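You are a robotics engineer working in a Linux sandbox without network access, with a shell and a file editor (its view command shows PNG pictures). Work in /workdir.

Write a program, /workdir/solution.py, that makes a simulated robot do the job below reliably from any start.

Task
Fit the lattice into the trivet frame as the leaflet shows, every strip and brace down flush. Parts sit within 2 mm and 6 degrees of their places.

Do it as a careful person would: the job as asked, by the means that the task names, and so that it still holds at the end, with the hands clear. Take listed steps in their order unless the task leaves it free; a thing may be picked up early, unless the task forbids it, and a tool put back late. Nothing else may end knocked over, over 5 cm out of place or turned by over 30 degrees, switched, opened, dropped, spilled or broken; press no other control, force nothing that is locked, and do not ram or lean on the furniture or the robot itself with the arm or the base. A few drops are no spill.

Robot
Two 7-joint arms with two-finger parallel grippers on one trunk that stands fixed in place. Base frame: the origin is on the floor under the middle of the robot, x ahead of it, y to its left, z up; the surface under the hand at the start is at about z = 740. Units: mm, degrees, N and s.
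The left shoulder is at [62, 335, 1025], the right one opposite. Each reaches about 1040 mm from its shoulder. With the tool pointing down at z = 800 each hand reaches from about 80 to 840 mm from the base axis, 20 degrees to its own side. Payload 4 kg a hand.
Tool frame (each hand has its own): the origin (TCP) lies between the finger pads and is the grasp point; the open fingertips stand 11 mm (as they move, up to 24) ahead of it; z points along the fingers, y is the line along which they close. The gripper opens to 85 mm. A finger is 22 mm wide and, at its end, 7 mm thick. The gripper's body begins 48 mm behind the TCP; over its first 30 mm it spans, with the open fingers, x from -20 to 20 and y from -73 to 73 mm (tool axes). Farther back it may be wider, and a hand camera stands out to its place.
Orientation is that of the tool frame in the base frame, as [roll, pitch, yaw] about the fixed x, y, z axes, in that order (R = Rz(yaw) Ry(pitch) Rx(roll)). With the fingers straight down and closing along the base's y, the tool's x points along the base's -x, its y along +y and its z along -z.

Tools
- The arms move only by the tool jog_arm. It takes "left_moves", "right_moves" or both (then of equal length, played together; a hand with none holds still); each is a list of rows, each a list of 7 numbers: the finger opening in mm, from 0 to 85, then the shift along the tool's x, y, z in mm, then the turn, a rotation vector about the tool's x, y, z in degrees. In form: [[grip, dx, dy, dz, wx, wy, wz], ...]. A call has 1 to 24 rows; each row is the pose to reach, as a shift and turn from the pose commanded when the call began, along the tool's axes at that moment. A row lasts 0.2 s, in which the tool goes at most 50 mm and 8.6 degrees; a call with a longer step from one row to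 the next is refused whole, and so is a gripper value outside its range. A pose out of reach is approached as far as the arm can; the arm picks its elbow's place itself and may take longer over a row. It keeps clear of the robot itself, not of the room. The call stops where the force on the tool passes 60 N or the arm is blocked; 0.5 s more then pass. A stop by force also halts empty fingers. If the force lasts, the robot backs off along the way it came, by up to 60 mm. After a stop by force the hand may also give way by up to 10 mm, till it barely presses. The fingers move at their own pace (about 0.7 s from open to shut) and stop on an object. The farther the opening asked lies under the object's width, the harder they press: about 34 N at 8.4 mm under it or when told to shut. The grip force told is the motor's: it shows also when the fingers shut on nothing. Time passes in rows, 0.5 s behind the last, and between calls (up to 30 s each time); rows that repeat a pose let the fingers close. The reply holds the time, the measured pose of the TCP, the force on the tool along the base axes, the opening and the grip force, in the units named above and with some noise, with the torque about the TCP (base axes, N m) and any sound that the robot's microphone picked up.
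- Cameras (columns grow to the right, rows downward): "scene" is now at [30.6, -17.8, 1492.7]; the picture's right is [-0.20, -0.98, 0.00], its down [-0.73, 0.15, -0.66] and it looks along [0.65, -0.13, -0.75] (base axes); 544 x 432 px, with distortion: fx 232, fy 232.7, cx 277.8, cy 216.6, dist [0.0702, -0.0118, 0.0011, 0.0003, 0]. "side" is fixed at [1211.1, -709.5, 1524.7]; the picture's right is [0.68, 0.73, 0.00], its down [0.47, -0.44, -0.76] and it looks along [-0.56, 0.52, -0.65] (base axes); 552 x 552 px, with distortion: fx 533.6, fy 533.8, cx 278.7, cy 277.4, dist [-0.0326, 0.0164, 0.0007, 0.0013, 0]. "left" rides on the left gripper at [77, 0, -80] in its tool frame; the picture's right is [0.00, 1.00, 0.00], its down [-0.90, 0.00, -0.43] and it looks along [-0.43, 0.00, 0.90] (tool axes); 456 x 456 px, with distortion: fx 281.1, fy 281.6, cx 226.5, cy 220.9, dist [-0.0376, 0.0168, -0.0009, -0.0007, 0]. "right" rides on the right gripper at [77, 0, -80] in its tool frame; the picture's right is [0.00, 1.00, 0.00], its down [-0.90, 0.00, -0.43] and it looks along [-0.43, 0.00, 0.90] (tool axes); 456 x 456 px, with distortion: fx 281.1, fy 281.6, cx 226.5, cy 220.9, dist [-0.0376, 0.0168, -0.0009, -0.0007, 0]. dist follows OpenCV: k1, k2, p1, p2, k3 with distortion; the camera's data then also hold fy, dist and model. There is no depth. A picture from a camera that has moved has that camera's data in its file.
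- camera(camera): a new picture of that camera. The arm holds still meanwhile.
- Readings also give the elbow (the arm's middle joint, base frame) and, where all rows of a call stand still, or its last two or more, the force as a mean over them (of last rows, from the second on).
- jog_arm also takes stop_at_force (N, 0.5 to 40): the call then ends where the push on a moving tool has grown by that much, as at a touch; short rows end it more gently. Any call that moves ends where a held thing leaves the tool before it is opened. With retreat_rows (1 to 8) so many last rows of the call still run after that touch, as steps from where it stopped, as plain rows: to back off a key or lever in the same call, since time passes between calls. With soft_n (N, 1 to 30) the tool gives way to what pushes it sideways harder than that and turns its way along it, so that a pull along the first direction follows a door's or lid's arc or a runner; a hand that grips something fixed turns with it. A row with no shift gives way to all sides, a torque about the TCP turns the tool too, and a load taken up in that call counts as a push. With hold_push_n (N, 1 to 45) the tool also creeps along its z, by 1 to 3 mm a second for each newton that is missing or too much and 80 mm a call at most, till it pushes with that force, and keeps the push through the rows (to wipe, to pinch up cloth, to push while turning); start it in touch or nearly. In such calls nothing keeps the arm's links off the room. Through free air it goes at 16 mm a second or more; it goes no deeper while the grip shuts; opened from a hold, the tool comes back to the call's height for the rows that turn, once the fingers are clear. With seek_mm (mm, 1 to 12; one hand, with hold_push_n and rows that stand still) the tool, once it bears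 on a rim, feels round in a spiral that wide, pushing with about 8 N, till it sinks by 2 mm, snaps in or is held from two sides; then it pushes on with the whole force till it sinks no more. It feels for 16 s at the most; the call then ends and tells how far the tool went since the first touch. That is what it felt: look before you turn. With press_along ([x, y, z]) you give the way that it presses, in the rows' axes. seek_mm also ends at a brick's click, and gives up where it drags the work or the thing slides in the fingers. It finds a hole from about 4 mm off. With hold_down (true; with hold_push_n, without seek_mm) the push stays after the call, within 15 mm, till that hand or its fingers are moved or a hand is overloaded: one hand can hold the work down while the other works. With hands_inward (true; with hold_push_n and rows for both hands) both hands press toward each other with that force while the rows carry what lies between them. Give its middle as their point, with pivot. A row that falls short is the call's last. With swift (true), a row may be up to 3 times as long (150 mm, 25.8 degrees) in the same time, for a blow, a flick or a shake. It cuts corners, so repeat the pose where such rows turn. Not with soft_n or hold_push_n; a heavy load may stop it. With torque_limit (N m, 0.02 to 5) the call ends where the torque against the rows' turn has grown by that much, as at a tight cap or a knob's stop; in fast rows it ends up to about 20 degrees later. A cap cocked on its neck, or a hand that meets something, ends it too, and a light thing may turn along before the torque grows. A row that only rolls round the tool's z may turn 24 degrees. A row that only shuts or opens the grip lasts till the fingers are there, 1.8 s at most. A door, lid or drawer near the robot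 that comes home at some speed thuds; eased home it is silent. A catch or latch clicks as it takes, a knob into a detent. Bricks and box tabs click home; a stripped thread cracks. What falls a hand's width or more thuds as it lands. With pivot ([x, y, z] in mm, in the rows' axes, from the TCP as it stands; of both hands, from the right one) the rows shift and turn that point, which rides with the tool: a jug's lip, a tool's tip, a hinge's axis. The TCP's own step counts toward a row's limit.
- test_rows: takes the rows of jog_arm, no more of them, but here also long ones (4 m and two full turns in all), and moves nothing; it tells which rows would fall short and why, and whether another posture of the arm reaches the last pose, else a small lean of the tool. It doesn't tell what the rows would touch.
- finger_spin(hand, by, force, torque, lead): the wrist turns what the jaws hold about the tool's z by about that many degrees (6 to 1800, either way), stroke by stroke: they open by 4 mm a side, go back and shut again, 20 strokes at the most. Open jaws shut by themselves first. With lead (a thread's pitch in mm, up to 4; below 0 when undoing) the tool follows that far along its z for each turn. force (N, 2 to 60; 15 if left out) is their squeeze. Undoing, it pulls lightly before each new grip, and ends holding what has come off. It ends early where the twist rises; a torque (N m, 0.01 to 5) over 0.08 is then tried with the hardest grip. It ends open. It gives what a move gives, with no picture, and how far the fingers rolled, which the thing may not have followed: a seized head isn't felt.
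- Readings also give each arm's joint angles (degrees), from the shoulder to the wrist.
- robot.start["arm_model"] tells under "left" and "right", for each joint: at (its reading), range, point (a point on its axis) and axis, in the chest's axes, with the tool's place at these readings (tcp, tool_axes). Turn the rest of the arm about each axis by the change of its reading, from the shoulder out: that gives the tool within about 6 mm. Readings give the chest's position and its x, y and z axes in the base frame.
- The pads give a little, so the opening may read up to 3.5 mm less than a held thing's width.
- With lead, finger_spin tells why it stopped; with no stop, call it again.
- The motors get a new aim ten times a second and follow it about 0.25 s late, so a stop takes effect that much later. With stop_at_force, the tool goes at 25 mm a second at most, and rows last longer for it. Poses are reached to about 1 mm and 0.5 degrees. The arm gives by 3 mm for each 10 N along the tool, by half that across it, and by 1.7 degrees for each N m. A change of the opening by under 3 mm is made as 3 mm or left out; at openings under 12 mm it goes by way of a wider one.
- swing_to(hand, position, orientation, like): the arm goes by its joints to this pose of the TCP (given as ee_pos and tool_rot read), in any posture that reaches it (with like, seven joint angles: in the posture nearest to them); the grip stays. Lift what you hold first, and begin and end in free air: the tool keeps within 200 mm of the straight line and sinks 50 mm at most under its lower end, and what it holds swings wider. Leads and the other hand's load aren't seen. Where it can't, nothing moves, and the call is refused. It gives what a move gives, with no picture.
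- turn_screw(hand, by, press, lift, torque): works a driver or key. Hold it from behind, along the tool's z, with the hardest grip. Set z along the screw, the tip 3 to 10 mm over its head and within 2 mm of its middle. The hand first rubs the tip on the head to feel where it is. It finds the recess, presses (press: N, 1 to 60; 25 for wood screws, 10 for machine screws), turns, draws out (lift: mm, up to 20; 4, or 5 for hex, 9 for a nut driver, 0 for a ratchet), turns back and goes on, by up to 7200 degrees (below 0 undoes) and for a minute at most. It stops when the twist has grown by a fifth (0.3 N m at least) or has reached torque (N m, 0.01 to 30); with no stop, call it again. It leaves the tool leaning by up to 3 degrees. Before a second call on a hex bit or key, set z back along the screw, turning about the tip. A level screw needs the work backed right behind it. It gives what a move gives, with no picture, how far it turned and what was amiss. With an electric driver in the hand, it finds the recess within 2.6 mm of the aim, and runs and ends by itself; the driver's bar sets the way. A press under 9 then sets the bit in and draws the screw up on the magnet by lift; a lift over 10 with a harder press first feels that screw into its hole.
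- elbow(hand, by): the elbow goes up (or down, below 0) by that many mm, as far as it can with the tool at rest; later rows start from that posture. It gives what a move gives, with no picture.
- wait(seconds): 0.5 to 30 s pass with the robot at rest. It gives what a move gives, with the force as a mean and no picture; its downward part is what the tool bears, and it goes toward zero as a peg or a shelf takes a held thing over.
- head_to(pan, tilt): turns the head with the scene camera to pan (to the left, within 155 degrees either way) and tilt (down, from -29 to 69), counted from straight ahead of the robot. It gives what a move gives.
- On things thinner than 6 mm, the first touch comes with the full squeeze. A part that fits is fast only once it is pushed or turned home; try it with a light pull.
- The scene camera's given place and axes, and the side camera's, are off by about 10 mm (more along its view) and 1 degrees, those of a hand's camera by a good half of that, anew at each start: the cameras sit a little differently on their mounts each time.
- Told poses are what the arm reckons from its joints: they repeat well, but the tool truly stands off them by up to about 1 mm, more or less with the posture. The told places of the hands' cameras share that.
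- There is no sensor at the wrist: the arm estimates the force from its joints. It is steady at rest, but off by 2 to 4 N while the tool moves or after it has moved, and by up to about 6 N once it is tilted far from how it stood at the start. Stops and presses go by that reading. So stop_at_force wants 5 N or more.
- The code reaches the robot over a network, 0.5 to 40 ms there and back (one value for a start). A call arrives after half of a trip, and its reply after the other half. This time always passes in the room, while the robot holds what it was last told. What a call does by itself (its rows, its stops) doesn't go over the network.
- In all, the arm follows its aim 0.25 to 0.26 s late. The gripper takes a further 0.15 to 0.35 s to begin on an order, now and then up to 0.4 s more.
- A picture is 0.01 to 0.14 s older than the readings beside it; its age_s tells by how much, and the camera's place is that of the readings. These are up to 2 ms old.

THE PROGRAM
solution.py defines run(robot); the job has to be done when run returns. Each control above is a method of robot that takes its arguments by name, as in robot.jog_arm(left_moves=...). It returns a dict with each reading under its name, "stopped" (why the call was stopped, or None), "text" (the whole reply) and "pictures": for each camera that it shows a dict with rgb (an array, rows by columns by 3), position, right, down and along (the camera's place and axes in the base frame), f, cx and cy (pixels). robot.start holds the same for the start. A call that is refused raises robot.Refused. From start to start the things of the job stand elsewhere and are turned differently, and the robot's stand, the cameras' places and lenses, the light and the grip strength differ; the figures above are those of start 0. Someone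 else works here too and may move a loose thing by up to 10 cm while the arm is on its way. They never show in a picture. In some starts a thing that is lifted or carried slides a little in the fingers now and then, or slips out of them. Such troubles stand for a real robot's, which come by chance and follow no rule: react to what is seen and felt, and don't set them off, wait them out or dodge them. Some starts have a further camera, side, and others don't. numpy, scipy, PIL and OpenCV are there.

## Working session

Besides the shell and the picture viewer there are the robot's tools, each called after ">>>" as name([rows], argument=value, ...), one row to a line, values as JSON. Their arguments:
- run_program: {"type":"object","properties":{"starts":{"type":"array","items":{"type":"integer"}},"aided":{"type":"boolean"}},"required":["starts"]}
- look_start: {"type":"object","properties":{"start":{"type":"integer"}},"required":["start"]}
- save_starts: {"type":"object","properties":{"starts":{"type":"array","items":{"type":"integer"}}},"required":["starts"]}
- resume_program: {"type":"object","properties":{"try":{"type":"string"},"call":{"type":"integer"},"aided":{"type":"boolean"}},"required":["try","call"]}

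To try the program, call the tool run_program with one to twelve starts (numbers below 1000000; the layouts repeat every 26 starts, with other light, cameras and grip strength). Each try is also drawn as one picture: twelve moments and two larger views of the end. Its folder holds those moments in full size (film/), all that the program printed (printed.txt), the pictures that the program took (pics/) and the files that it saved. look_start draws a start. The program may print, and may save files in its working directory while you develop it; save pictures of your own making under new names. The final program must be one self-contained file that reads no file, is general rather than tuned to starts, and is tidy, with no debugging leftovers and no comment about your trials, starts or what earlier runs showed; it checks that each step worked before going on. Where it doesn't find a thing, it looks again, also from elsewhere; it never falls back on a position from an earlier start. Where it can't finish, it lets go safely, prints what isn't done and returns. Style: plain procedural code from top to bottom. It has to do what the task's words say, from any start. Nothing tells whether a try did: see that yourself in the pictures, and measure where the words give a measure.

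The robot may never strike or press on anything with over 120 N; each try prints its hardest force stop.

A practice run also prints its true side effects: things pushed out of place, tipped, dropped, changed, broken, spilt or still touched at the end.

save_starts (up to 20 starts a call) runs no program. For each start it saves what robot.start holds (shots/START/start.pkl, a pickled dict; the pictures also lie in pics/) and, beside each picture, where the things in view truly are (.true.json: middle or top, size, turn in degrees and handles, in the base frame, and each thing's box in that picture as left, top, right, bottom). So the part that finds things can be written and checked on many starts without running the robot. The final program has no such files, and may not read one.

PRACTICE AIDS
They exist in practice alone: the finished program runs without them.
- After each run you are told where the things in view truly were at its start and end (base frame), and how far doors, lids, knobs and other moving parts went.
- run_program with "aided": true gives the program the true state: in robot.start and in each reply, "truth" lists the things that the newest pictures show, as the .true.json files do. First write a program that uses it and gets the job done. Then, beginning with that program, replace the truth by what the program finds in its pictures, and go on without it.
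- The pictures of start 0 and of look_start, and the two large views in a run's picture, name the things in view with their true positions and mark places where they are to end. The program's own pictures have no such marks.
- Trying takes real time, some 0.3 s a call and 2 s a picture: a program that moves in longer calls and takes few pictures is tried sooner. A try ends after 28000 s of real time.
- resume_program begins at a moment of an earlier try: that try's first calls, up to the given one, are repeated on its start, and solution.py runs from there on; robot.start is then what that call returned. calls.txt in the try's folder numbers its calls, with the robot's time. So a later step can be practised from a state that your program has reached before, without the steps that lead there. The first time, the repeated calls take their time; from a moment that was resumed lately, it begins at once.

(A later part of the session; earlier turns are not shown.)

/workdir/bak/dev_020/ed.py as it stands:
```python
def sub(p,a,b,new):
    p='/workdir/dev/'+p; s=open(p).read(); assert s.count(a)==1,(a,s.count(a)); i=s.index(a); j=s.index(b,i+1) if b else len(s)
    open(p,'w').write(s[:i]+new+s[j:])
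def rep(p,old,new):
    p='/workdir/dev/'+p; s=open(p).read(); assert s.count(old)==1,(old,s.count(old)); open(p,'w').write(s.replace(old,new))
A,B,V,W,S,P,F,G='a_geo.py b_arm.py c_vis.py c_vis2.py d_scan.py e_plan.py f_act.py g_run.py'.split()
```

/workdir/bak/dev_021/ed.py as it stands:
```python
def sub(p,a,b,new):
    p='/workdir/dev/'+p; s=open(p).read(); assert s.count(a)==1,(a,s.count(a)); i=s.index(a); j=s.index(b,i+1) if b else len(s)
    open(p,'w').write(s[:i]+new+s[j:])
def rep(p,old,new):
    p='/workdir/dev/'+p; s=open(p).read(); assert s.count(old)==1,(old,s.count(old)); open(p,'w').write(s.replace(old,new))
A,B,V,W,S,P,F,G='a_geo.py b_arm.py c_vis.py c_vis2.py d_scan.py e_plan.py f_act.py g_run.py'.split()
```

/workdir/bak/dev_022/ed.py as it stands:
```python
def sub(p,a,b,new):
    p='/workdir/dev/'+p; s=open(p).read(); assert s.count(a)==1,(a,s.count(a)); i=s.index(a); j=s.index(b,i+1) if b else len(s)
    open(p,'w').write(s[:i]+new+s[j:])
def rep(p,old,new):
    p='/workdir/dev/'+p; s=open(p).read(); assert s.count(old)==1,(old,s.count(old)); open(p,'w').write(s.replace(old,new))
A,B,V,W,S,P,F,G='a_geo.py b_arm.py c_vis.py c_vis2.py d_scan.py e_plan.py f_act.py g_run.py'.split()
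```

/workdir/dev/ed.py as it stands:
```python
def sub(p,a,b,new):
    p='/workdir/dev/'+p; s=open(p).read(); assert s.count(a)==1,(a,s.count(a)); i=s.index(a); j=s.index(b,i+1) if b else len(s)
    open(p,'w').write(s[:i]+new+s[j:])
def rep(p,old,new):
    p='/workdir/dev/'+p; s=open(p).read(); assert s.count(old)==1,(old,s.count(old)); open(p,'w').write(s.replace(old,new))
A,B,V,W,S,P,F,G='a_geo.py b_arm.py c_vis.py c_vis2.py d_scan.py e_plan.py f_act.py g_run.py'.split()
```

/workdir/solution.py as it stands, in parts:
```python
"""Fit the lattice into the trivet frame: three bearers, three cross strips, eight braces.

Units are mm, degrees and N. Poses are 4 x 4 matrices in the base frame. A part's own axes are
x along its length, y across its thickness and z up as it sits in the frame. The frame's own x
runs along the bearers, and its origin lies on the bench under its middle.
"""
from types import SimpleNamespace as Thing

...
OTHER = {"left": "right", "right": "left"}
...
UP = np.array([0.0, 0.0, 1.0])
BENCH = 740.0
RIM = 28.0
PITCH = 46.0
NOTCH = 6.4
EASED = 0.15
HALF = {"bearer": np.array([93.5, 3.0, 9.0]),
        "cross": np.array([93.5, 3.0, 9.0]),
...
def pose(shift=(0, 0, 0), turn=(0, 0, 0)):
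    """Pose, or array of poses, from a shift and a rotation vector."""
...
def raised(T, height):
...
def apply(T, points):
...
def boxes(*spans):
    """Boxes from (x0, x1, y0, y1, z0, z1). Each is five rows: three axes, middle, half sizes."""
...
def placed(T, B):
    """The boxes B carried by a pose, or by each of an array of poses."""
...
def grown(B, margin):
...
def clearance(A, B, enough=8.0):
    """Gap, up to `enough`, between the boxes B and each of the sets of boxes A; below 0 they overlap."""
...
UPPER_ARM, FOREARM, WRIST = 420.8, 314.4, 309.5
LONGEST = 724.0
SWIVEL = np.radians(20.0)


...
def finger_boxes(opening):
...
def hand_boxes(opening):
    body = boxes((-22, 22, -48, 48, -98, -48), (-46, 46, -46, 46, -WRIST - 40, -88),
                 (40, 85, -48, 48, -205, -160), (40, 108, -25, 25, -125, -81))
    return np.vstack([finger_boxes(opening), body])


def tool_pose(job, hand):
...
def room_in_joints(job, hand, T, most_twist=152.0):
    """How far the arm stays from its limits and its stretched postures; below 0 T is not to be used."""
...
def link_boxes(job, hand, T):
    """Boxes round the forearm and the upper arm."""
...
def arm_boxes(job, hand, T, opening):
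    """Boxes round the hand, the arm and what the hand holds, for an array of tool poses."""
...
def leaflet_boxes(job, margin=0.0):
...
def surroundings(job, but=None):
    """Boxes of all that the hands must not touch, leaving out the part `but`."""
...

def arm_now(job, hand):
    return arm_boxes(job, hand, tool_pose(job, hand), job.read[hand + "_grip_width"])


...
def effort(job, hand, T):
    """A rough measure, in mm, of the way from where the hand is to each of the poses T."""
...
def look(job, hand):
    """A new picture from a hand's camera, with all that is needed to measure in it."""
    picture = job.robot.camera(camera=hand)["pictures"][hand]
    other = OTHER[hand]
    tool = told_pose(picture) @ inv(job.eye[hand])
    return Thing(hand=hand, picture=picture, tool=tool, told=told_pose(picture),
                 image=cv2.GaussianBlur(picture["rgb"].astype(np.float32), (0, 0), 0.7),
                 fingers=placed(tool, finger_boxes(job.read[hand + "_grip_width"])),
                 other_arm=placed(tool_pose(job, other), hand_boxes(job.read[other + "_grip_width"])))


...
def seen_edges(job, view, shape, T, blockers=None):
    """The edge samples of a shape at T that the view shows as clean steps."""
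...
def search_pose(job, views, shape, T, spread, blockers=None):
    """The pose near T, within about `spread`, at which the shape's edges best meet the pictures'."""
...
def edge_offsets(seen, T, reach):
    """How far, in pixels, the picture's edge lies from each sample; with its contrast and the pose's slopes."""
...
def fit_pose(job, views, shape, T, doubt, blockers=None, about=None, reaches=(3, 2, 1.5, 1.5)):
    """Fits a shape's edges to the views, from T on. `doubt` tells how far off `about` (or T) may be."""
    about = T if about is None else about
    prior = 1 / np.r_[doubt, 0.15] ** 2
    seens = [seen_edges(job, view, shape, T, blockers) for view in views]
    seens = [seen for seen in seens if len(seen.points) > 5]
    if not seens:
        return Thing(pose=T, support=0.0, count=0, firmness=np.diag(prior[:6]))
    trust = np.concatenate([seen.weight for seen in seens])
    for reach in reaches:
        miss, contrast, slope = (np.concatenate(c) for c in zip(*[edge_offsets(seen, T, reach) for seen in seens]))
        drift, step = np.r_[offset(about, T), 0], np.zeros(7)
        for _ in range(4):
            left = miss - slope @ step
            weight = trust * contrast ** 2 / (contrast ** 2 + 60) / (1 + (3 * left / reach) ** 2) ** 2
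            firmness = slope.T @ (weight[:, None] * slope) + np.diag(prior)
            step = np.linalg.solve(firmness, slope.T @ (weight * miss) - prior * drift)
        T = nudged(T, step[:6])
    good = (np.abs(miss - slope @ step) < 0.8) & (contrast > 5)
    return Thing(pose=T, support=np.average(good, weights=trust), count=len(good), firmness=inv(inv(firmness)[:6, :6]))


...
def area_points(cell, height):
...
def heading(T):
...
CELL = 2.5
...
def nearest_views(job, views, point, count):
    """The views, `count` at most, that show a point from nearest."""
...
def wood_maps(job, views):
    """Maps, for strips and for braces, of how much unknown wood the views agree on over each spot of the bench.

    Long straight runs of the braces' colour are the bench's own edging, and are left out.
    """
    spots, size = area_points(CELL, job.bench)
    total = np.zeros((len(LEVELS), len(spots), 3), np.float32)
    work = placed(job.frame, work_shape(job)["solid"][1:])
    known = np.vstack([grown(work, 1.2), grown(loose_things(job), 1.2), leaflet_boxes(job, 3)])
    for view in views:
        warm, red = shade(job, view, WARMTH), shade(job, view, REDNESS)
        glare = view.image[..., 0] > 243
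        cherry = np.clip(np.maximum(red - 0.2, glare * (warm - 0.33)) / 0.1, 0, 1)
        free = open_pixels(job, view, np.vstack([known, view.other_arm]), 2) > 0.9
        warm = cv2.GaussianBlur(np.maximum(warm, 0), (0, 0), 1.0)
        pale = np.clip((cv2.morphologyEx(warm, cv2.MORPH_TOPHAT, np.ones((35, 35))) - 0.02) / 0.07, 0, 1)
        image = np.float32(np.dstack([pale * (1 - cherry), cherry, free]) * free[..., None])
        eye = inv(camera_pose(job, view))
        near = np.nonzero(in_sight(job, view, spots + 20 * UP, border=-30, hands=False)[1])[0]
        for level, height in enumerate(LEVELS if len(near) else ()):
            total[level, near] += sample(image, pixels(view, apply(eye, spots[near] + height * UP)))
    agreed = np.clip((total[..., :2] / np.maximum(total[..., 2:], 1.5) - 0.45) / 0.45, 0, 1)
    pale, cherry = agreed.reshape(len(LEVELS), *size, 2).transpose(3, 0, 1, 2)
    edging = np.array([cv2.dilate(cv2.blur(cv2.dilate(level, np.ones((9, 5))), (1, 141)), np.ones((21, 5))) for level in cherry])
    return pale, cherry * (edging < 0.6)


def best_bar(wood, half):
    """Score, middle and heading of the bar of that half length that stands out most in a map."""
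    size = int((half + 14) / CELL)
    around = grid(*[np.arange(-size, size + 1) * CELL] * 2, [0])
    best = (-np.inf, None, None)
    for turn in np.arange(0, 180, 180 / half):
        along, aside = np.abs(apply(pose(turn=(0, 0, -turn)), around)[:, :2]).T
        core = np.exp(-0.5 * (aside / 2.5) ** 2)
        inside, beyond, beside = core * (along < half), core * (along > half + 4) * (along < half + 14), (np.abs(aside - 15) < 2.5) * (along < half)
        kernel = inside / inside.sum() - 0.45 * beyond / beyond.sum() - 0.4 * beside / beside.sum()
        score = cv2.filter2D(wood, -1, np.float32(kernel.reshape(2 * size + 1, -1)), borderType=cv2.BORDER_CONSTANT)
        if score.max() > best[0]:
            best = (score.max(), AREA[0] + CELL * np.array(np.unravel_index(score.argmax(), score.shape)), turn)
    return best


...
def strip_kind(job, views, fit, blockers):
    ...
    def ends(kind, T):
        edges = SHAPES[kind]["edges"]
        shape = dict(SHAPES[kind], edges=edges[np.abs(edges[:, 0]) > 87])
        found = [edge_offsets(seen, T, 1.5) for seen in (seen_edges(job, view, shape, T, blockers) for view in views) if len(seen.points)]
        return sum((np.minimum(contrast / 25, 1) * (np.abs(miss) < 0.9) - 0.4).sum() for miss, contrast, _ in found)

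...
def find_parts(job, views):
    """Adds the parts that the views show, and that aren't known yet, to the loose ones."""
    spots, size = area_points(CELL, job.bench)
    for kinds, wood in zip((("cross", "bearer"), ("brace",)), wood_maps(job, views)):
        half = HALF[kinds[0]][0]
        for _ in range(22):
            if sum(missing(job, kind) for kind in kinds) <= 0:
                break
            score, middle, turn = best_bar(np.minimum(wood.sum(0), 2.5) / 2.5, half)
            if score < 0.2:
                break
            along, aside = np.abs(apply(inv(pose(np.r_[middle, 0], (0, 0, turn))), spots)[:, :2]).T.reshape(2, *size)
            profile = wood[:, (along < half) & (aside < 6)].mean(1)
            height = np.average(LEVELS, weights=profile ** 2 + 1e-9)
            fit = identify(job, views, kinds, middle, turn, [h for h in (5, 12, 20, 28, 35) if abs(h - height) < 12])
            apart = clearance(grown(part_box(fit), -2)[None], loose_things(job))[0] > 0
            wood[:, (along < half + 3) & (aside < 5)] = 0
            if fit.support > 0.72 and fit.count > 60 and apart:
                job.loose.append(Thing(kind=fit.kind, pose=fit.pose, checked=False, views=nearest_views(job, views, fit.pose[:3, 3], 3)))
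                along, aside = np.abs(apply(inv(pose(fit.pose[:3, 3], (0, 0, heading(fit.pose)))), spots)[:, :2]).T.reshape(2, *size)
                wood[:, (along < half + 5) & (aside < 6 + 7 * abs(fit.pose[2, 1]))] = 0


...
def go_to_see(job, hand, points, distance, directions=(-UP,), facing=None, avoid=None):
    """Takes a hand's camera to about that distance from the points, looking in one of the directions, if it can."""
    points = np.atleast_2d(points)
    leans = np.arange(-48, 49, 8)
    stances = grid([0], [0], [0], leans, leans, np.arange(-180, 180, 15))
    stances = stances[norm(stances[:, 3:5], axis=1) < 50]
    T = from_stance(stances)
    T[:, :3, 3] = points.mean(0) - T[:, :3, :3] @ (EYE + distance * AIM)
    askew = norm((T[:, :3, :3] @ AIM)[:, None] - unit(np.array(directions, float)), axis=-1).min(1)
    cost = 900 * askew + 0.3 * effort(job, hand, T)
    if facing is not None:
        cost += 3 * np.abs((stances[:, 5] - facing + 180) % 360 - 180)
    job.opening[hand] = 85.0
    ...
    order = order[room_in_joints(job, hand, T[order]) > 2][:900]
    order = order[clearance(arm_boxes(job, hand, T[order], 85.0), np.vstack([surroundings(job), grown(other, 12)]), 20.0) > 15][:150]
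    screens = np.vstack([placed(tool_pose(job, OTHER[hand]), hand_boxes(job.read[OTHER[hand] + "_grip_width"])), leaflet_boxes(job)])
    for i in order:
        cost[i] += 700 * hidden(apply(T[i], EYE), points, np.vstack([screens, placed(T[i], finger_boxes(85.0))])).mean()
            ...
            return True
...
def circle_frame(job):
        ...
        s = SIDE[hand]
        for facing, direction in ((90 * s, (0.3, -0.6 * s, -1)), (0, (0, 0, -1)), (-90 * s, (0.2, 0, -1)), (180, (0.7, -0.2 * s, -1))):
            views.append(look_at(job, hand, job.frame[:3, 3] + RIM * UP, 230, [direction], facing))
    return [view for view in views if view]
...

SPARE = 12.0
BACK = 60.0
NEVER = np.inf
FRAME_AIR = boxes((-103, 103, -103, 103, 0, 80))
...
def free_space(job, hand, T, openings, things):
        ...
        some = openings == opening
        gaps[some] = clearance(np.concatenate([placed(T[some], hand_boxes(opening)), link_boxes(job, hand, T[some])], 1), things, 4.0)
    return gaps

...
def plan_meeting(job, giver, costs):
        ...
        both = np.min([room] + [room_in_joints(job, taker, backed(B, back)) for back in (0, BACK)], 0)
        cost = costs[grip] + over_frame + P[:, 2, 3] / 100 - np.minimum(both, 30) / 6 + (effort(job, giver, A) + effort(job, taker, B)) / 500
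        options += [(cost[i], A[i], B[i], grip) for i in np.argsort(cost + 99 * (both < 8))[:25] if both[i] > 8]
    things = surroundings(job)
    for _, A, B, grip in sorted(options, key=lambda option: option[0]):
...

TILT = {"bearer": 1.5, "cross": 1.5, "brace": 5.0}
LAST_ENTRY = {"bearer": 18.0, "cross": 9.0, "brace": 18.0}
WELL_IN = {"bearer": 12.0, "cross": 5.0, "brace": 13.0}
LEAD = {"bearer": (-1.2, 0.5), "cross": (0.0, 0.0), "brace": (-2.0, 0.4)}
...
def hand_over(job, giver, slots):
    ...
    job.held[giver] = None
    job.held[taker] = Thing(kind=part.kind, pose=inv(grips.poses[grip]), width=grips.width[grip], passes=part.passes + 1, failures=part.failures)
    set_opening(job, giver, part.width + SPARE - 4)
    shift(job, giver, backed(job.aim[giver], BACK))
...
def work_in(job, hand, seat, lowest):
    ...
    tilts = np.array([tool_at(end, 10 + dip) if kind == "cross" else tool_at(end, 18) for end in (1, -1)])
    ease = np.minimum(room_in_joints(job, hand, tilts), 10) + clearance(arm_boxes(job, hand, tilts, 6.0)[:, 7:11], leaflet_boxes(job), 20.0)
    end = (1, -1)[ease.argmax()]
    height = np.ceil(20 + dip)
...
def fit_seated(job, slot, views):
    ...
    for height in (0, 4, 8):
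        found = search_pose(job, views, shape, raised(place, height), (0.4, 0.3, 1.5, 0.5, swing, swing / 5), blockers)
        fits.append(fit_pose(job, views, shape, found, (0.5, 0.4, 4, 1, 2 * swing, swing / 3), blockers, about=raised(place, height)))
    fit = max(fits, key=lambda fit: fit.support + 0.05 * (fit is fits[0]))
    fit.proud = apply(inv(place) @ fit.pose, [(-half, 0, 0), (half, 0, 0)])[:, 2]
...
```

```bash
cd /workdir && export OMP_NUM_THREADS=1 && python3 - <<'E'
exec(open('dev/ed.py').read())
rep(A,'''"""Fit the lattice into the trivet frame: three bearers, three cross strips, eight braces.

''','''"""Fit the lattice into the trivet frame: three bearers, three cross strips, eight braces.

The hand cameras find the frame, the leaflet and the parts. The frame is slid within reach if need
be. In the leaflet's order each part is picked up, passed to the other hand if it lies wrong,
measured over its slot and felt in. Last, all is checked to be flush and the frame is slid back.

''')
rep(A,'''BENCH = 740.0
RIM = 28.0
PITCH = 46.0
NOTCH = 6.4
EASED = 0.15
''','''BENCH = 740.0   # given height of the bench
RIM = 28.0      # height of the frame
PITCH = 46.0    # from one strip to the next
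NOTCH = 6.4     # width of a notch
EASED = 0.15    # how far the wood's edges are rounded off
''')
rep(B,'''LONGEST = 724.0
SWIVEL = np.radians(20.0)
''','''LONGEST = 724.0            # the farthest that the wrist is taken from the shoulder
SWIVEL = np.radians(20.0)  # how far the elbow is swung out
''')
rep(P,'''SPARE = 12.0
BACK = 60.0
''','''SPARE = 12.0  # how much wider than a part the fingers open
BACK = 60.0   # from how far the hand comes straight at a part
''')
rep(F,'''TILT = {"bearer"''','''# A part goes in one end first, tilted by TILT and shifted lengthwise by LEAD (before and after that
# end is in). At LAST_ENTRY over its seat it passes the last edge; from WELL_IN on it can be let go.
TILT = {"bearer"''')
rep(W,'''        inside, beyond, beside = core * (along < half), core * (along > half + 4) * (along < half + 14), (np.abs(aside - 15) < 2.5) * (along < half)
''','''        inside = core * (along < half)
        beyond = core * (along > half + 4) * (along < half + 14)
        beside = (np.abs(aside - 15) < 2.5) * (along < half)
''')
rep(W,'''        found = [edge_offsets(seen, T, 1.5) for seen in (seen_edges(job, view, shape, T, blockers) for view in views) if len(seen.points)]
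''','''        seens = [seen_edges(job, view, shape, T, blockers) for view in views]
        found = [edge_offsets(seen, T, 1.5) for seen in seens if len(seen.points)]
''')
rep(W,'''    spots, size = area_points(CELL, job.bench)
    for kinds, wood in''','''    spots, size = area_points(CELL, job.bench)

    def distances(middle, turn):
        return np.abs(apply(inv(pose(np.r_[middle, 0], (0, 0, turn))), spots)[:, :2]).T.reshape(2, *size)

    for kinds, wood in''')
rep(W,'''            along, aside = np.abs(apply(inv(pose(np.r_[middle, 0], (0, 0, turn))), spots)[:, :2]).T.reshape(2, *size)
''','''            along, aside = distances(middle, turn)
''')
rep(W,'''                job.loose.append(Thing(kind=fit.kind, pose=fit.pose, checked=False, views=nearest_views(job, views, fit.pose[:3, 3], 3)))
                along, aside = np.abs(apply(inv(pose(fit.pose[:3, 3], (0, 0, heading(fit.pose)))), spots)[:, :2]).T.reshape(2, *size)
''','''                near = nearest_views(job, views, fit.pose[:3, 3], 3)
                job.loose.append(Thing(kind=fit.kind, pose=fit.pose, checked=False, views=near))
                along, aside = distances(fit.pose[:2, 3], heading(fit.pose))
''')
rep(S,'''    order = order[clearance(arm_boxes(job, hand, T[order], 85.0), np.vstack([surroundings(job), grown(other, 12)]), 20.0) > 15][:150]
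    screens = np.vstack([placed(tool_pose(job, OTHER[hand]), hand_boxes(job.read[OTHER[hand] + "_grip_width"])), leaflet_boxes(job)])
''','''    things = np.vstack([surroundings(job), grown(other, 12)])
    order = order[clearance(arm_boxes(job, hand, T[order], 85.0), things, 20.0) > 15][:150]
    screens = np.vstack([hand_now(job, OTHER[hand]), leaflet_boxes(job)])
''')
rep(B,'''def arm_now(job, hand):''','''def hand_now(job, hand):
    return placed(tool_pose(job, hand), hand_boxes(job.read[hand + "_grip_width"]))


def arm_now(job, hand):''')
rep(V,'''    other = OTHER[hand]
    tool = told_pose''','''    tool = told_pose''')
rep(V,'''other_arm=placed(tool_pose(job, other), hand_boxes(job.read[other + "_grip_width"])))''','''other_arm=hand_now(job, OTHER[hand]))''')
rep(S,'''(0, (0, 0, -1)), (-90 * s,''','''(0, (0, 0, -1)),
                                  (-90 * s,''')
rep(P,'''        gaps[some] = clearance(np.concatenate([placed(T[some], hand_boxes(opening)), link_boxes(job, hand, T[some])], 1), things, 4.0)
''','''        arm = np.concatenate([placed(T[some], hand_boxes(opening)), link_boxes(job, hand, T[some])], 1)
        gaps[some] = clearance(arm, things, 4.0)
''')
rep(P,'''        cost = costs[grip] + over_frame + P[:, 2, 3] / 100 - np.minimum(both, 30) / 6 + (effort(job, giver, A) + effort(job, taker, B)) / 500
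''','''        cost = costs[grip] + over_frame + P[:, 2, 3] / 100 - np.minimum(both, 30) / 6
        cost += (effort(job, giver, A) + effort(job, taker, B)) / 500
''')
rep(F,'''width=grips.width[grip], passes=part.passes + 1,''','''width=grips.width[grip],
                            passes=part.passes + 1,''')
rep(F,'''    ease = np.minimum(room_in_joints(job, hand, tilts), 10) + clearance(arm_boxes(job, hand, tilts, 6.0)[:, 7:11], leaflet_boxes(job), 20.0)
''','''    ease = np.minimum(room_in_joints(job, hand, tilts), 10) + clearance(placed(tilts, HAND_BODY), leaflet_boxes(job), 20.0)
''')
rep(B,'''    body = boxes((-22, 22, -48, 48, -98, -48), (-46, 46, -46, 46, -WRIST - 40, -88),
                 (40, 85, -48, 48, -205, -160), (40, 108, -25, 25, -125, -81))
    return np.vstack([finger_boxes(opening), body])''','''    return np.vstack([finger_boxes(opening), HAND_BODY])''')
rep(B,'''# how far the elbow is swung out
''','''# how far the elbow is swung out
HAND_BODY = boxes((-22, 22, -48, 48, -98, -48), (-46, 46, -46, 46, -WRIST - 40, -88),
                  (40, 85, -48, 48, -205, -160), (40, 108, -25, 25, -125, -81))
''')
rep(F,'''        found = search_pose(job, views, shape, raised(place, height), (0.4, 0.3, 1.5, 0.5, swing, swing / 5), blockers)
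        fits.append(fit_pose(job, views, shape, found, (0.5, 0.4, 4, 1, 2 * swing, swing / 3), blockers, about=raised(place, height)))
''','''        guess = raised(place, height)
        found = search_pose(job, views, shape, guess, (0.4, 0.3, 1.5, 0.5, swing, swing / 5), blockers)
        fits.append(fit_pose(job, views, shape, found, (0.5, 0.4, 4, 1, 2 * swing, swing / 3), blockers, about=guess))
''')
E
python3 dev/final.py && python3 -c "
import runpy,time; t=time.time(); g=runpy.run_path('solution.py'); print('loads',round(time.time()-t,1))"; grep -nE "#|open\(|import" solution.py | grep -v -- "-----" | cut -c1-140; mkdir -p bak/dev_036 && cp dev/[a-h]_*.py solution.py bak/dev_036/; md5sum solution.py
```

```text
unused top {'run'}
2270 lines
loads 0.4
11:from types import SimpleNamespace as Thing
13:import cv2
14:import numpy as np
15:from numpy.linalg import inv, norm
16:from scipy.optimize import least_squares
17:from scipy.spatial.transform import Rotation
23:BENCH = 740.0   # given height of the bench
24:RIM = 28.0      # height of the frame
25:PITCH = 46.0    # from one strip to the next
26:NOTCH = 6.4     # width of a notch
27:EASED = 0.15    # how far the wood's edges are rounded off
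202:# The leaflet's origin is the middle of its lower edge and it faces along x; its sheet leans back.
283:LONGEST = 724.0            # the farthest that the wrist is taken from the shoulder
284:SWIVEL = np.radians(20.0)  # how far the elbow is swung out
1348:SPARE = 12.0  # how much wider than a part the fingers open
1349:BACK = 60.0   # from how far the hand comes straight at a part
1669:# A part goes in one end first, tilted by TILT and shifted lengthwise by LEAD (before and after that
1670:# end is in). At LAST_ENTRY over its seat it passes the last edge; from WELL_IN on it can be let go.
61ba53e17edd76e5459c9928397c737a  solution.py
```

>>> run_program(starts=[2600,2601,2603,2606,2607,2609,2610,2611,2614,2617])

```text
start 2600: the program ran to its end; ended at 1237 s after 892 calls; force stops 0; side effects: none; picture: runs/036_start2600/film.png
truly, at the start (base frame, mm): trivet frame middle [755.0, -129.0, 754.0], turned 167.0 degrees; bearer strip middle [755.0, -395.0, 760.0], turned 90.0 degrees; cross strip middle [494.0, -472.0, 743.0], turned -86.0 degrees; bearer strip middle [711.0, -395.0, 760.0], turned 90.0 degrees; cross strip middle [579.0, -395.0, 760.0], turned 90.0 degrees; bearer strip middle [667.0, -395.0, 760.0], turned 90.0 degrees; cross strip middle [535.0, -395.0, 760.0], turned 90.0 degrees; cherry brace middle [711.0, 94.0, 760.0], turned 75.0 degrees; cherry brace middle [791.0, 203.0, 742.0], turned 137.0 degrees; cherry brace middle [635.0, 92.0, 760.0], turned 90.0 degrees; cherry brace middle [574.0, 133.0, 760.0], turned -163.0 degrees; cherry brace middle [754.0, 149.0, 760.0], turned -8.0 degrees; cherry brace middle [647.0, 157.0, 760.0], turned -167.0 degrees; cherry brace middle [682.0, 258.0, 742.0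], turned -158.0 degrees; cherry brace middle [585.0, 237.0, 760.0], turned -173.0 degrees; trivet leaflet middle [395.0, -147.0, 873.0], turned 91.0 degrees
truly, at the end (base frame, mm): trivet frame middle [751.0, -125.0, 754.0], turned 168.0 degrees; bearer strip middle [760.0, -79.0, 759.0], turned -12.0 degrees; cross strip middle [795.0, -134.0, 759.0], turned -102.0 degrees; bearer strip middle [741.0, -169.0, 759.0], turned -12.0 degrees; cross strip middle [751.0, -125.0, 759.0], turned -102.0 degrees; bearer strip middle [751.0, -125.0, 759.0], turned -12.0 degrees; cross strip middle [706.0, -115.0, 759.0], turned -102.0 degrees; cherry brace middle [713.0, -187.0, 759.0], turned 122.0 degrees; cherry brace middle [822.0, -116.0, 759.0], turned 122.0 degrees; cherry brace middle [743.0, -52.0, 759.0], turned 33.0 degrees; cherry brace middle [679.0, -132.0, 759.0], turned -58.0 degrees; cherry brace middle [788.0, -62.0, 759.0], turned -57.0 degrees; cherry brace middle [813.0, -162.0, 759.0], turned -148.0 degrees; cherry brace middle [759.0, -197.0, 759.0], turned -147.0 degrees; cherry brace middle [688.0, -88.0, 759.0], turned -147.0 degrees; strip board middle [645.0, -395.0, 748.0], turned 90.0 degrees
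Done: all strips and braces sit flush in the frame.

start 2601: the program ran to its end; ended at 1340 s after 972 calls; force stops 0; side effects: none; picture: runs/036_start2601/film.png
truly, at the start (base frame, mm): trivet frame middle [780.0, 19.0, 754.0], turned 7.0 degrees; bearer strip middle [755.0, -245.0, 760.0], turned 90.0 degrees; cross strip middle [623.0, -245.0, 760.0], turned 90.0 degrees; bearer strip middle [711.0, -245.0, 760.0], turned 90.0 degrees; cross strip middle [579.0, -245.0, 760.0], turned 90.0 degrees; bearer strip middle [667.0, -245.0, 760.0], turned 90.0 degrees; cross strip middle [493.0, -320.0, 752.0], turned -51.0 degrees; cherry brace middle [756.0, 266.0, 760.0], turned -42.0 degrees; cherry brace middle [693.0, 369.0, 760.0], turned -75.0 degrees; cherry brace middle [635.0, 242.0, 760.0], turned 90.0 degrees; cherry brace middle [585.0, 201.0, 760.0], turned 23.0 degrees; cherry brace middle [687.0, 308.0, 760.0], turned 152.0 degrees; cherry brace middle [776.0, 336.0, 742.0], turned -91.0 degrees; cherry brace middle [634.0, 374.0, 760.0], turned -26.0 degrees; cherry brace middle [542.0, 296.0, 749.0], turned -92.0 degrees; strip board middle [645.0, -245.0, 748.0], turned 90.0 degrees
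truly, at the end (base frame, mm): trivet frame middle [774.0, 16.0, 754.0], turned 7.0 degrees; bearer strip middle [769.0, 62.0, 759.0], turned -173.0 degrees; cross strip middle [729.0, 11.0, 759.0], turned 97.0 degrees; bearer strip middle [774.0, 16.0, 759.0], turned -173.0 degrees; cross strip middle [774.0, 16.0, 759.0], turned 97.0 degrees; bearer strip middle [780.0, -30.0, 759.0], turned -173.0 degrees; cross strip middle [820.0, 21.0, 759.0], turned -83.0 degrees; cherry brace middle [743.0, 82.0, 759.0], turned -128.0 degrees; cherry brace middle [760.0, -55.0, 759.0], turned -39.0 degrees; cherry brace middle [703.0, 31.0, 759.0], turned 52.0 degrees; cherry brace middle [840.0, 47.0, 759.0], turned 141.0 degrees; cherry brace middle [709.0, -15.0, 759.0], turned 142.0 degrees; cherry brace middle [845.0, 1.0, 759.0], turned 52.0 degrees; cherry brace middle [805.0, -50.0, 759.0], turned -128.0 degrees; cherry brace middle [789.0, 86.0, 759.0], turned -37.0 degrees; blue cloth middle [377.0, 458.0, 759.0], its own corners [[423.0, 411.0, 741.0], [466.0, 482.0, 759.0], [284.0, 501.0, 741.0], [287.0, 357.0, 741.0]], 27% lying open
Trouble: the brace did not go in.
Done: all strips and braces sit flush in the frame.

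start 2603: the program ran to its end; ended at 2012 s after 1064 calls; force stops 0; side effects: none; picture: runs/036_start2603/film.png
truly, at the start (base frame, mm): trivet frame middle [710.0, -118.0, 754.0], turned -103.0 degrees; bearer strip middle [755.0, -395.0, 760.0], turned 90.0 degrees; cross strip middle [623.0, -395.0, 760.0], turned 90.0 degrees; bearer strip middle [711.0, -395.0, 760.0], turned 90.0 degrees; cross strip middle [536.0, -420.0, 760.0], turned 47.0 degrees; bearer strip middle [667.0, -395.0, 760.0], turned 90.0 degrees; cross strip middle [685.0, -284.0, 760.0], turned -180.0 degrees; cherry brace middle [697.0, 121.0, 760.0], turned -48.0 degrees; cherry brace middle [781.0, 248.0, 749.0], turned -81.0 degrees; cherry brace middle [635.0, 92.0, 760.0], turned 90.0 degrees; cherry brace middle [541.0, 230.0, 742.0], turned 101.0 degrees; cherry brace middle [783.0, 99.0, 749.0], turned 156.0 degrees; cherry brace middle [700.0, 275.0, 742.0], turned -33.0 degrees; cherry brace middle [596.0, 255.0, 756.0], turned -77.0 degrees; cherry brace middle [544.0, 65.0, 749.0], turned 89.0 degrees; trivet leaflet middle [400.0, -120.0, 873.0], turned 90.0 degrees
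truly, at the end (base frame, mm): trivet frame middle [505.0, -578.0, 763.0], turned -168.0 degrees; bearer strip middle [495.0, -533.0, 771.0], turned 12.0 degrees; cross strip middle [436.0, -502.0, 743.0], turned 120.0 degrees; bearer strip middle [542.0, -632.0, 768.0], turned 24.0 degrees; cross strip middle [534.0, -418.0, 754.0], turned 36.0 degrees; bearer strip middle [505.0, -578.0, 768.0], turned -168.0 degrees; cross strip middle [629.0, -551.0, 779.0], turned 179.0 degrees; cherry brace middle [697.0, 121.0, 760.0], turned -48.0 degrees; cherry brace middle [781.0, 248.0, 749.0], turned -81.0 degrees; cherry brace middle [635.0, 92.0, 760.0], turned 90.0 degrees; cherry brace middle [541.0, 230.0, 742.0], turned 101.0 degrees; cherry brace middle [783.0, 99.0, 749.0], turned 156.0 degrees; cherry brace middle [700.0, 275.0, 742.0], turned -33.0 degrees; cherry brace middle [596.0, 255.0, 756.0], turned -77.0 degrees; cherry brace middle [544.0, 65.0, 749.0], turned 89.0 degrees; strip board middle [645.0, -395.0, 748.0], turned 90.0 degrees
Trouble: the cross did not go in.
Trouble: the cross did not go in.
Trouble: the cross did not go in.
Trouble: the cross did not go in.
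Trouble: the cross did not go in.
Trouble: the cross did not go in.
Trouble: the cross did not go in.
Trouble: the cross did not go in.
Trouble: the cross did not go in.
Trouble: the cross did not go in.
Trouble: the frame was not found.
Trouble: the frame was not found.
Not done: still to fit are 3 x cross, 8 x brace.

start 2606: the program ran to its end; ended at 1364 s after 980 calls; force stops 0; side effects: none; picture: runs/036_start2606/film.png
truly, at the start (base frame, mm): trivet frame middle [730.0, 37.0, 754.0], turned -174.0 degrees; bearer strip middle [755.0, -245.0, 760.0], turned 90.0 degrees; cross strip middle [623.0, -245.0, 760.0], turned 90.0 degrees; bearer strip middle [711.0, -245.0, 760.0], turned 90.0 degrees; cross strip middle [579.0, -245.0, 760.0], turned 90.0 degrees; bearer strip middle [667.0, -245.0, 760.0], turned 90.0 degrees; cross strip middle [535.0, -245.0, 760.0], turned 90.0 degrees; cherry brace middle [781.0, 257.0, 742.0], turned 96.0 degrees; cherry brace middle [785.0, 350.0, 749.0], turned -91.0 degrees; cherry brace middle [604.0, 288.0, 760.0], turned 174.0 degrees; cherry brace middle [557.0, 385.0, 760.0], turned 2.0 degrees; cherry brace middle [680.0, 405.0, 742.0], turned 166.0 degrees; cherry brace middle [760.0, 376.0, 760.0], turned -77.0 degrees; cherry brace middle [687.0, 308.0, 760.0], turned -16.0 degrees; cherry brace middle [538.0, 359.0, 749.0], turned -155.0 degrees; trivet leaflet middle [400.0, 30.0, 873.0], turned 90.0 degrees
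truly, at the end (base frame, mm): trivet frame middle [725.0, 34.0, 754.0], turned -175.0 degrees; bearer strip middle [730.0, -12.0, 759.0], turned -175.0 degrees; cross strip middle [771.0, 38.0, 759.0], turned 95.0 degrees; bearer strip middle [725.0, 34.0, 759.0], turned -175.0 degrees; cross strip middle [679.0, 30.0, 759.0], turned 95.0 degrees; bearer strip middle [721.0, 80.0, 759.0], turned -175.0 degrees; cross strip middle [725.0, 34.0, 759.0], turned 95.0 degrees; cherry brace middle [791.0, 64.0, 759.0], turned 140.0 degrees; cherry brace middle [754.0, -32.0, 759.0], turned -130.0 degrees; cherry brace middle [655.0, 51.0, 759.0], turned 50.0 degrees; cherry brace middle [709.0, -37.0, 759.0], turned -40.0 degrees; cherry brace middle [742.0, 105.0, 759.0], turned -40.0 degrees; cherry brace middle [659.0, 5.0, 759.0], turned -40.0 degrees; cherry brace middle [696.0, 101.0, 759.0], turned -129.0 degrees; cherry brace middle [796.0, 17.0, 759.0], turned -129.0 degrees; blue cloth middle [377.0, 458.0, 759.0], its own corners [[423.0, 411.0, 741.0], [466.0, 482.0, 759.0], [284.0, 501.0, 741.0], [287.0, 357.0, 741.0]], 27% lying open
Trouble: the brace does not sit in the fingers as it should.
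Trouble: the fingers missed a brace.
Done: all strips and braces sit flush in the frame.

start 2607: the program ran to its end; ended at 1445 s after 1080 calls; force stops 0; side effects: none; picture: runs/036_start2607/film.png
truly, at the start (base frame, mm): trivet frame middle [666.0, 89.0, 754.0], turned -173.0 degrees; bearer strip middle [755.0, -195.0, 760.0], turned 90.0 degrees; cross strip middle [491.0, -234.0, 743.0], turned 84.0 degrees; bearer strip middle [711.0, -195.0, 760.0], turned 90.0 degrees; cross strip middle [579.0, -195.0, 760.0], turned 90.0 degrees; bearer strip middle [634.0, -232.0, 760.0], turned -81.0 degrees; cross strip middle [535.0, -195.0, 760.0], turned 90.0 degrees; cherry brace middle [735.0, 292.0, 760.0], turned 90.0 degrees; cherry brace middle [729.0, 432.0, 760.0], turned 156.0 degrees; cherry brace middle [635.0, 292.0, 760.0], turned 90.0 degrees; cherry brace middle [585.0, 271.0, 760.0], turned 91.0 degrees; cherry brace middle [756.0, 343.0, 760.0], turned -3.0 degrees; cherry brace middle [625.0, 455.0, 749.0], turned 161.0 degrees; cherry brace middle [635.0, 388.0, 760.0], turned 90.0 degrees; cherry brace middle [533.0, 326.0, 742.0], turned -90.0 degrees; trivet leaflet middle [390.0, 84.0, 873.0], turned 92.0 degrees
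truly, at the end (base frame, mm): trivet frame middle [662.0, 84.0, 754.0], turned -173.0 degrees; bearer strip middle [656.0, 129.0, 759.0], turned -173.0 degrees; cross strip middle [708.0, 89.0, 759.0], turned 97.0 degrees; bearer strip middle [668.0, 38.0, 759.0], turned -173.0 degrees; cross strip middle [662.0, 84.0, 759.0], turned 97.0 degrees; bearer strip middle [662.0, 84.0, 759.0], turned 7.0 degrees; cross strip middle [616.0, 78.0, 759.0], turned 97.0 degrees; cherry brace middle [733.0, 69.0, 759.0], turned 52.0 degrees; cherry brace middle [630.0, 149.0, 759.0], turned 52.0 degrees; cherry brace middle [597.0, 52.0, 759.0], turned 143.0 degrees; cherry brace middle [648.0, 12.0, 759.0], turned 142.0 degrees; cherry brace middle [676.0, 155.0, 759.0], turned 143.0 degrees; cherry brace middle [694.0, 18.0, 759.0], turned 52.0 degrees; cherry brace middle [591.0, 98.0, 759.0], turned 53.0 degrees; cherry brace middle [728.0, 116.0, 759.0], turned 142.0 degrees; blue cloth middle [377.0, 508.0, 759.0], its own corners [[423.0, 461.0, 741.0], [466.0, 532.0, 759.0], [284.0, 551.0, 741.0], [287.0, 407.0, 741.0]], 27% lying open
Trouble: a part slipped out of the right hand.
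Trouble: a part slipped out of the left hand.
Trouble: the fingers missed a brace.
Trouble: the fingers missed a brace.
Trouble: no clear way for the right hand.
Done: all strips and braces sit flush in the frame.

start 2609: the program ran to its end; ended at 1136 s after 860 calls; force stops 0; side effects: none; picture: runs/036_start2609/film.png
truly, at the start (base frame, mm): trivet frame middle [702.0, 64.0, 754.0], turned 85.0 degrees; bearer strip middle [755.0, -195.0, 760.0], turned 90.0 degrees; cross strip middle [623.0, -195.0, 760.0], turned 90.0 degrees; bearer strip middle [711.0, -195.0, 760.0], turned 90.0 degrees; cross strip middle [579.0, -195.0, 760.0], turned 90.0 degrees; bearer strip middle [667.0, -195.0, 760.0], turned 90.0 degrees; cross strip middle [535.0, -195.0, 760.0], turned 90.0 degrees; cherry brace middle [737.0, 434.0, 760.0], turned 36.0 degrees; cherry brace middle [656.0, 315.0, 760.0], turned -112.0 degrees; cherry brace middle [780.0, 373.0, 749.0], turned 161.0 degrees; cherry brace middle [614.0, 225.0, 750.0], turned -100.0 degrees; cherry brace middle [660.0, 454.0, 749.0], turned -11.0 degrees; cherry brace middle [685.0, 388.0, 760.0], turned 90.0 degrees; cherry brace middle [635.0, 388.0, 760.0], turned 90.0 degrees; cherry brace middle [587.0, 359.0, 760.0], turned 17.0 degrees; trivet leaflet middle [396.0, 151.0, 873.0], turned 88.0 degrees
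truly, at the end (base frame, mm): trivet frame middle [699.0, 64.0, 754.0], turned 86.0 degrees; bearer strip middle [745.0, 60.0, 759.0], turned 86.0 degrees; cross strip middle [695.0, 18.0, 759.0], turned 176.0 degrees; bearer strip middle [699.0, 64.0, 759.0], turned -94.0 degrees; cross strip middle [702.0, 110.0, 759.0], turned -4.0 degrees; bearer strip middle [653.0, 67.0, 759.0], turned -94.0 degrees; cross strip middle [699.0, 64.0, 759.0], turned -4.0 degrees; cherry brace middle [671.0, -3.0, 759.0], turned -49.0 degrees; cherry brace middle [766.0, 36.0, 759.0], turned -139.0 degrees; cherry brace middle [681.0, 134.0, 759.0], turned 40.0 degrees; cherry brace middle [632.0, 92.0, 759.0], turned -139.0 degrees; cherry brace middle [770.0, 81.0, 759.0], turned -49.0 degrees; cherry brace middle [628.0, 46.0, 759.0], turned 131.0 degrees; cherry brace middle [716.0, -7.0, 759.0], turned 41.0 degrees; cherry brace middle [727.0, 131.0, 759.0], turned -49.0 degrees; blue cloth middle [377.0, 508.0, 759.0], its own corners [[423.0, 461.0, 741.0], [466.0, 532.0, 759.0], [284.0, 551.0, 741.0], [287.0, 407.0, 741.0]], 27% lying open
Done: all strips and braces sit flush in the frame.

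start 2610: the program ran to its end; ended at 1544 s after 1092 calls; force stops 0; side effects: none; picture: runs/036_start2610/film.png
truly, at the start (base frame, mm): trivet frame middle [683.0, -23.0, 754.0], turned -7.0 degrees; bearer strip middle [755.0, -295.0, 760.0], turned 90.0 degrees; cross strip middle [623.0, -295.0, 760.0], turned 90.0 degrees; bearer strip middle [711.0, -295.0, 760.0], turned 90.0 degrees; cross strip middle [579.0, -295.0, 760.0], turned 90.0 degrees; bearer strip middle [667.0, -295.0, 760.0], turned 90.0 degrees; cross strip middle [535.0, -295.0, 760.0], turned 90.0 degrees; cherry brace middle [757.0, 236.0, 760.0], turned 165.0 degrees; cherry brace middle [637.0, 256.0, 760.0], turned 9.0 degrees; cherry brace middle [608.0, 199.0, 760.0], turned 117.0 degrees; cherry brace middle [538.0, 171.0, 742.0], turned 87.0 degrees; cherry brace middle [729.0, 350.0, 749.0], turned 7.0 degrees; cherry brace middle [661.0, 196.0, 760.0], turned 78.0 degrees; cherry brace middle [785.0, 276.0, 742.0], turned 62.0 degrees; cherry brace middle [570.0, 334.0, 760.0], turned 82.0 degrees; trivet leaflet middle [390.0, -32.0, 873.0], turned 89.0 degrees
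truly, at the end (base frame, mm): trivet frame middle [618.0, 9.0, 754.0], turned -8.0 degrees; bearer strip middle [624.0, 55.0, 759.0], turned -8.0 degrees; cross strip middle [664.0, 3.0, 759.0], turned 82.0 degrees; bearer strip middle [612.0, -37.0, 759.0], turned -8.0 degrees; cross strip middle [572.0, 15.0, 759.0], turned -98.0 degrees; bearer strip middle [618.0, 9.0, 759.0], turned -8.0 degrees; cross strip middle [618.0, 9.0, 759.0], turned -98.0 degrees; cherry brace middle [631.0, -62.0, 759.0], turned 37.0 degrees; cherry brace middle [547.0, -5.0, 759.0], turned -53.0 degrees; cherry brace middle [586.0, -57.0, 759.0], turned 127.0 degrees; cherry brace middle [514.0, 244.0, 742.0], turned 87.0 degrees; cherry brace middle [690.0, 22.0, 759.0], turned -53.0 degrees; cherry brace middle [553.0, 41.0, 759.0], turned 37.0 degrees; cherry brace middle [683.0, -23.0, 759.0], turned 37.0 degrees; cherry brace middle [605.0, 80.0, 759.0], turned 37.0 degrees; brace board middle [660.0, 240.0, 748.0], turned 90.0 degrees
Trouble: the frame is no longer where it was.
Trouble: a cross is not down in its slot.
Trouble: no clear way to the side for the left hand.
Trouble: the frame was not found.
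Trouble: the frame was not found.
Trouble: the frame was not found.
Trouble: the frame was not found.
Trouble: the frame was not found.
Trouble: the frame was not found.
Trouble: the frame was not found.
Trouble: the frame was not found.
Trouble: the frame was not found.
Trouble: the frame was not found.
Trouble: the frame was not found.
Trouble: no clear way to the side for the left hand.
Not done: still to fit are 1 x brace.

start 2611: the program ran to its end; ended at 1329 s after 974 calls; force stops 0; side effects: none; picture: runs/036_start2611/film.png
truly, at the start (base frame, mm): trivet frame middle [793.0, -19.0, 754.0], turned -155.0 degrees; bearer strip middle [755.0, -295.0, 760.0], turned 90.0 degrees; cross strip middle [623.0, -295.0, 760.0], turned 90.0 degrees; bearer strip middle [711.0, -295.0, 760.0], turned 90.0 degrees; cross strip middle [601.0, -340.0, 760.0], turned -88.0 degrees; bearer strip middle [667.0, -295.0, 760.0], turned 90.0 degrees; cross strip middle [535.0, -295.0, 760.0], turned 90.0 degrees; cherry brace middle [772.0, 245.0, 749.0], turned -81.0 degrees; cherry brace middle [679.0, 241.0, 760.0], turned 147.0 degrees; cherry brace middle [710.0, 312.0, 760.0], turned -100.0 degrees; cherry brace middle [571.0, 153.0, 760.0], turned 8.0 degrees; cherry brace middle [735.0, 288.0, 760.0], turned 90.0 degrees; cherry brace middle [767.0, 358.0, 742.0], turned -1.0 degrees; cherry brace middle [645.0, 339.0, 760.0], turned 12.0 degrees; cherry brace middle [625.0, 136.0, 759.0], turned 97.0 degrees; trivet leaflet middle [399.0, -11.0, 873.0], turned 90.0 degrees
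truly, at the end (base frame, mm): trivet frame middle [788.0, -18.0, 754.0], turned -156.0 degrees; bearer strip middle [770.0, 24.0, 759.0], turned -156.0 degrees; cross strip middle [746.0, -37.0, 759.0], turned 114.0 degrees; bearer strip middle [788.0, -18.0, 759.0], turned -156.0 degrees; cross strip middle [830.0, 0.0, 759.0], turned 114.0 degrees; bearer strip middle [806.0, -61.0, 759.0], turned -156.0 degrees; cross strip middle [788.0, -18.0, 759.0], turned 114.0 degrees; cherry brace middle [837.0, -72.0, 759.0], turned -111.0 degrees; cherry brace middle [739.0, 35.0, 759.0], turned 69.0 degrees; cherry brace middle [842.0, 30.0, 759.0], turned -21.0 degrees; cherry brace middle [716.0, -25.0, 759.0], turned 69.0 degrees; cherry brace middle [734.0, -67.0, 759.0], turned 159.0 degrees; cherry brace middle [860.0, -12.0, 759.0], turned 69.0 degrees; cherry brace middle [781.0, 54.0, 759.0], turned -22.0 degrees; cherry brace middle [794.0, -91.0, 759.0], turned -22.0 degrees; blue cloth middle [377.0, 408.0, 759.0], its own corners [[423.0, 361.0, 741.0], [466.0, 432.0, 759.0], [284.0, 451.0, 741.0], [287.0, 307.0, 741.0]], 27% lying open
Trouble: the fingers missed a cross.
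Done: all strips and braces sit flush in the frame.

start 2614: the program ran to its end; ended at 1288 s after 887 calls; force stops 0; side effects: none; picture: runs/036_start2614/film.png
truly, at the start (base frame, mm): trivet frame middle [564.0, 7.0, 754.0], turned -2.0 degrees; bearer strip middle [495.0, 295.0, 760.0], turned -90.0 degrees; cross strip middle [735.0, 353.0, 760.0], turned -92.0 degrees; bearer strip middle [539.0, 295.0, 760.0], turned -90.0 degrees; cross strip middle [671.0, 295.0, 760.0], turned -90.0 degrees; bearer strip middle [597.0, 234.0, 760.0], turned -82.0 degrees; cross strip middle [715.0, 295.0, 760.0], turned -90.0 degrees; cherry brace middle [547.0, -220.0, 760.0], turned -100.0 degrees; cherry brace middle [579.0, -334.0, 760.0], turned 3.0 degrees; cherry brace middle [466.0, -318.0, 755.0], turned 11.0 degrees; cherry brace middle [708.0, -182.0, 742.0], turned -92.0 degrees; cherry brace middle [514.0, -268.0, 760.0], turned 92.0 degrees; cherry brace middle [602.0, -249.0, 760.0], turned 161.0 degrees; cherry brace middle [464.0, -205.0, 742.0], turned -119.0 degrees; cherry brace middle [665.0, -288.0, 760.0], turned -90.0 degrees; strip board middle [605.0, 295.0, 748.0], turned -90.0 degrees
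truly, at the end (base frame, mm): trivet frame middle [564.0, 7.0, 754.0], turned -2.0 degrees; bearer strip middle [565.0, 53.0, 759.0], turned 178.0 degrees; cross strip middle [518.0, 9.0, 759.0], turned -92.0 degrees; bearer strip middle [564.0, 7.0, 759.0], turned 178.0 degrees; cross strip middle [564.0, 7.0, 759.0], turned -92.0 degrees; bearer strip middle [562.0, -39.0, 759.0], turned 178.0 degrees; cross strip middle [610.0, 6.0, 759.0], turned -92.0 degrees; cherry brace middle [494.0, -13.0, 759.0], turned 133.0 degrees; cherry brace middle [496.0, 33.0, 759.0], turned 43.0 degrees; cherry brace middle [584.0, -62.0, 759.0], turned -137.0 degrees; cherry brace middle [589.0, 76.0, 759.0], turned 133.0 degrees; cherry brace middle [543.0, 77.0, 759.0], turned 43.0 degrees; cherry brace middle [632.0, -18.0, 759.0], turned -137.0 degrees; cherry brace middle [633.0, 28.0, 759.0], turned 133.0 degrees; cherry brace middle [538.0, -61.0, 759.0], turned 133.0 degrees; strip board middle [605.0, 295.0, 748.0], turned -90.0 degrees
Trouble: the brace does not sit in the fingers as it should.
Trouble: the brace did not go in.
Trouble: the brace does not sit in the fingers as it should.
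Trouble: the brace does not sit in the fingers as it should.
Done: all strips and braces sit flush in the frame.

start 2617: the program ran to its end; ended at 1585 s after 1135 calls; force stops 0; side effects: none; picture: runs/036_start2617/film.png
truly, at the start (base frame, mm): trivet frame middle [765.0, -78.0, 754.0], turned -114.0 degrees; bearer strip middle [755.0, -345.0, 760.0], turned 90.0 degrees; cross strip middle [491.0, -295.0, 743.0], turned -96.0 degrees; bearer strip middle [711.0, -345.0, 760.0], turned 90.0 degrees; cross strip middle [579.0, -345.0, 760.0], turned 90.0 degrees; bearer strip middle [667.0, -345.0, 760.0], turned 90.0 degrees; cross strip middle [547.0, -222.0, 759.0], turned -89.0 degrees; cherry brace middle [724.0, 264.0, 760.0], turned 76.0 degrees; cherry brace middle [664.0, 188.0, 760.0], turned 110.0 degrees; cherry brace middle [655.0, 275.0, 760.0], turned 36.0 degrees; cherry brace middle [538.0, 223.0, 742.0], turned 85.0 degrees; cherry brace middle [756.0, 307.0, 749.0], turned 58.0 degrees; cherry brace middle [607.0, 183.0, 760.0], turned 97.0 degrees; cherry brace middle [768.0, 145.0, 749.0], turned 90.0 degrees; cherry brace middle [535.0, 283.0, 742.0], turned -64.0 degrees; trivet leaflet middle [394.0, -58.0, 873.0], turned 88.0 degrees
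truly, at the end (base frame, mm): trivet frame middle [760.0, -74.0, 754.0], turned -114.0 degrees; bearer strip middle [719.0, -55.0, 759.0], turned -114.0 degrees; cross strip middle [779.0, -32.0, 759.0], turned -24.0 degrees; bearer strip middle [803.0, -92.0, 759.0], turned -114.0 degrees; cross strip middle [760.0, -74.0, 759.0], turned 156.0 degrees; bearer strip middle [760.0, -74.0, 759.0], turned -114.0 degrees; cross strip middle [742.0, -116.0, 759.0], turned -24.0 degrees; cherry brace middle [754.0, -146.0, 759.0], turned -159.0 degrees; cherry brace middle [712.0, -127.0, 759.0], turned 111.0 degrees; cherry brace middle [707.0, -25.0, 759.0], turned -158.0 degrees; cherry brace middle [833.0, -80.0, 759.0], turned 111.0 degrees; cherry brace middle [767.0, -1.0, 759.0], turned -158.0 degrees; cherry brace middle [688.0, -67.0, 759.0], turned 111.0 degrees; cherry brace middle [814.0, -123.0, 759.0], turned 21.0 degrees; cherry brace middle [810.0, -20.0, 759.0], turned -70.0 degrees; blue cloth middle [377.0, 358.0, 759.0], its own corners [[423.0, 311.0, 741.0], [466.0, 382.0, 759.0], [284.0, 401.0, 741.0], [287.0, 257.0, 741.0]], 27% lying open
Trouble: the fingers missed a cross.
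Trouble: the fingers missed a cross.
Trouble: the fingers missed a cross.
Trouble: a part slipped out of the left hand.
Done: all strips and braces sit flush in the frame.
```

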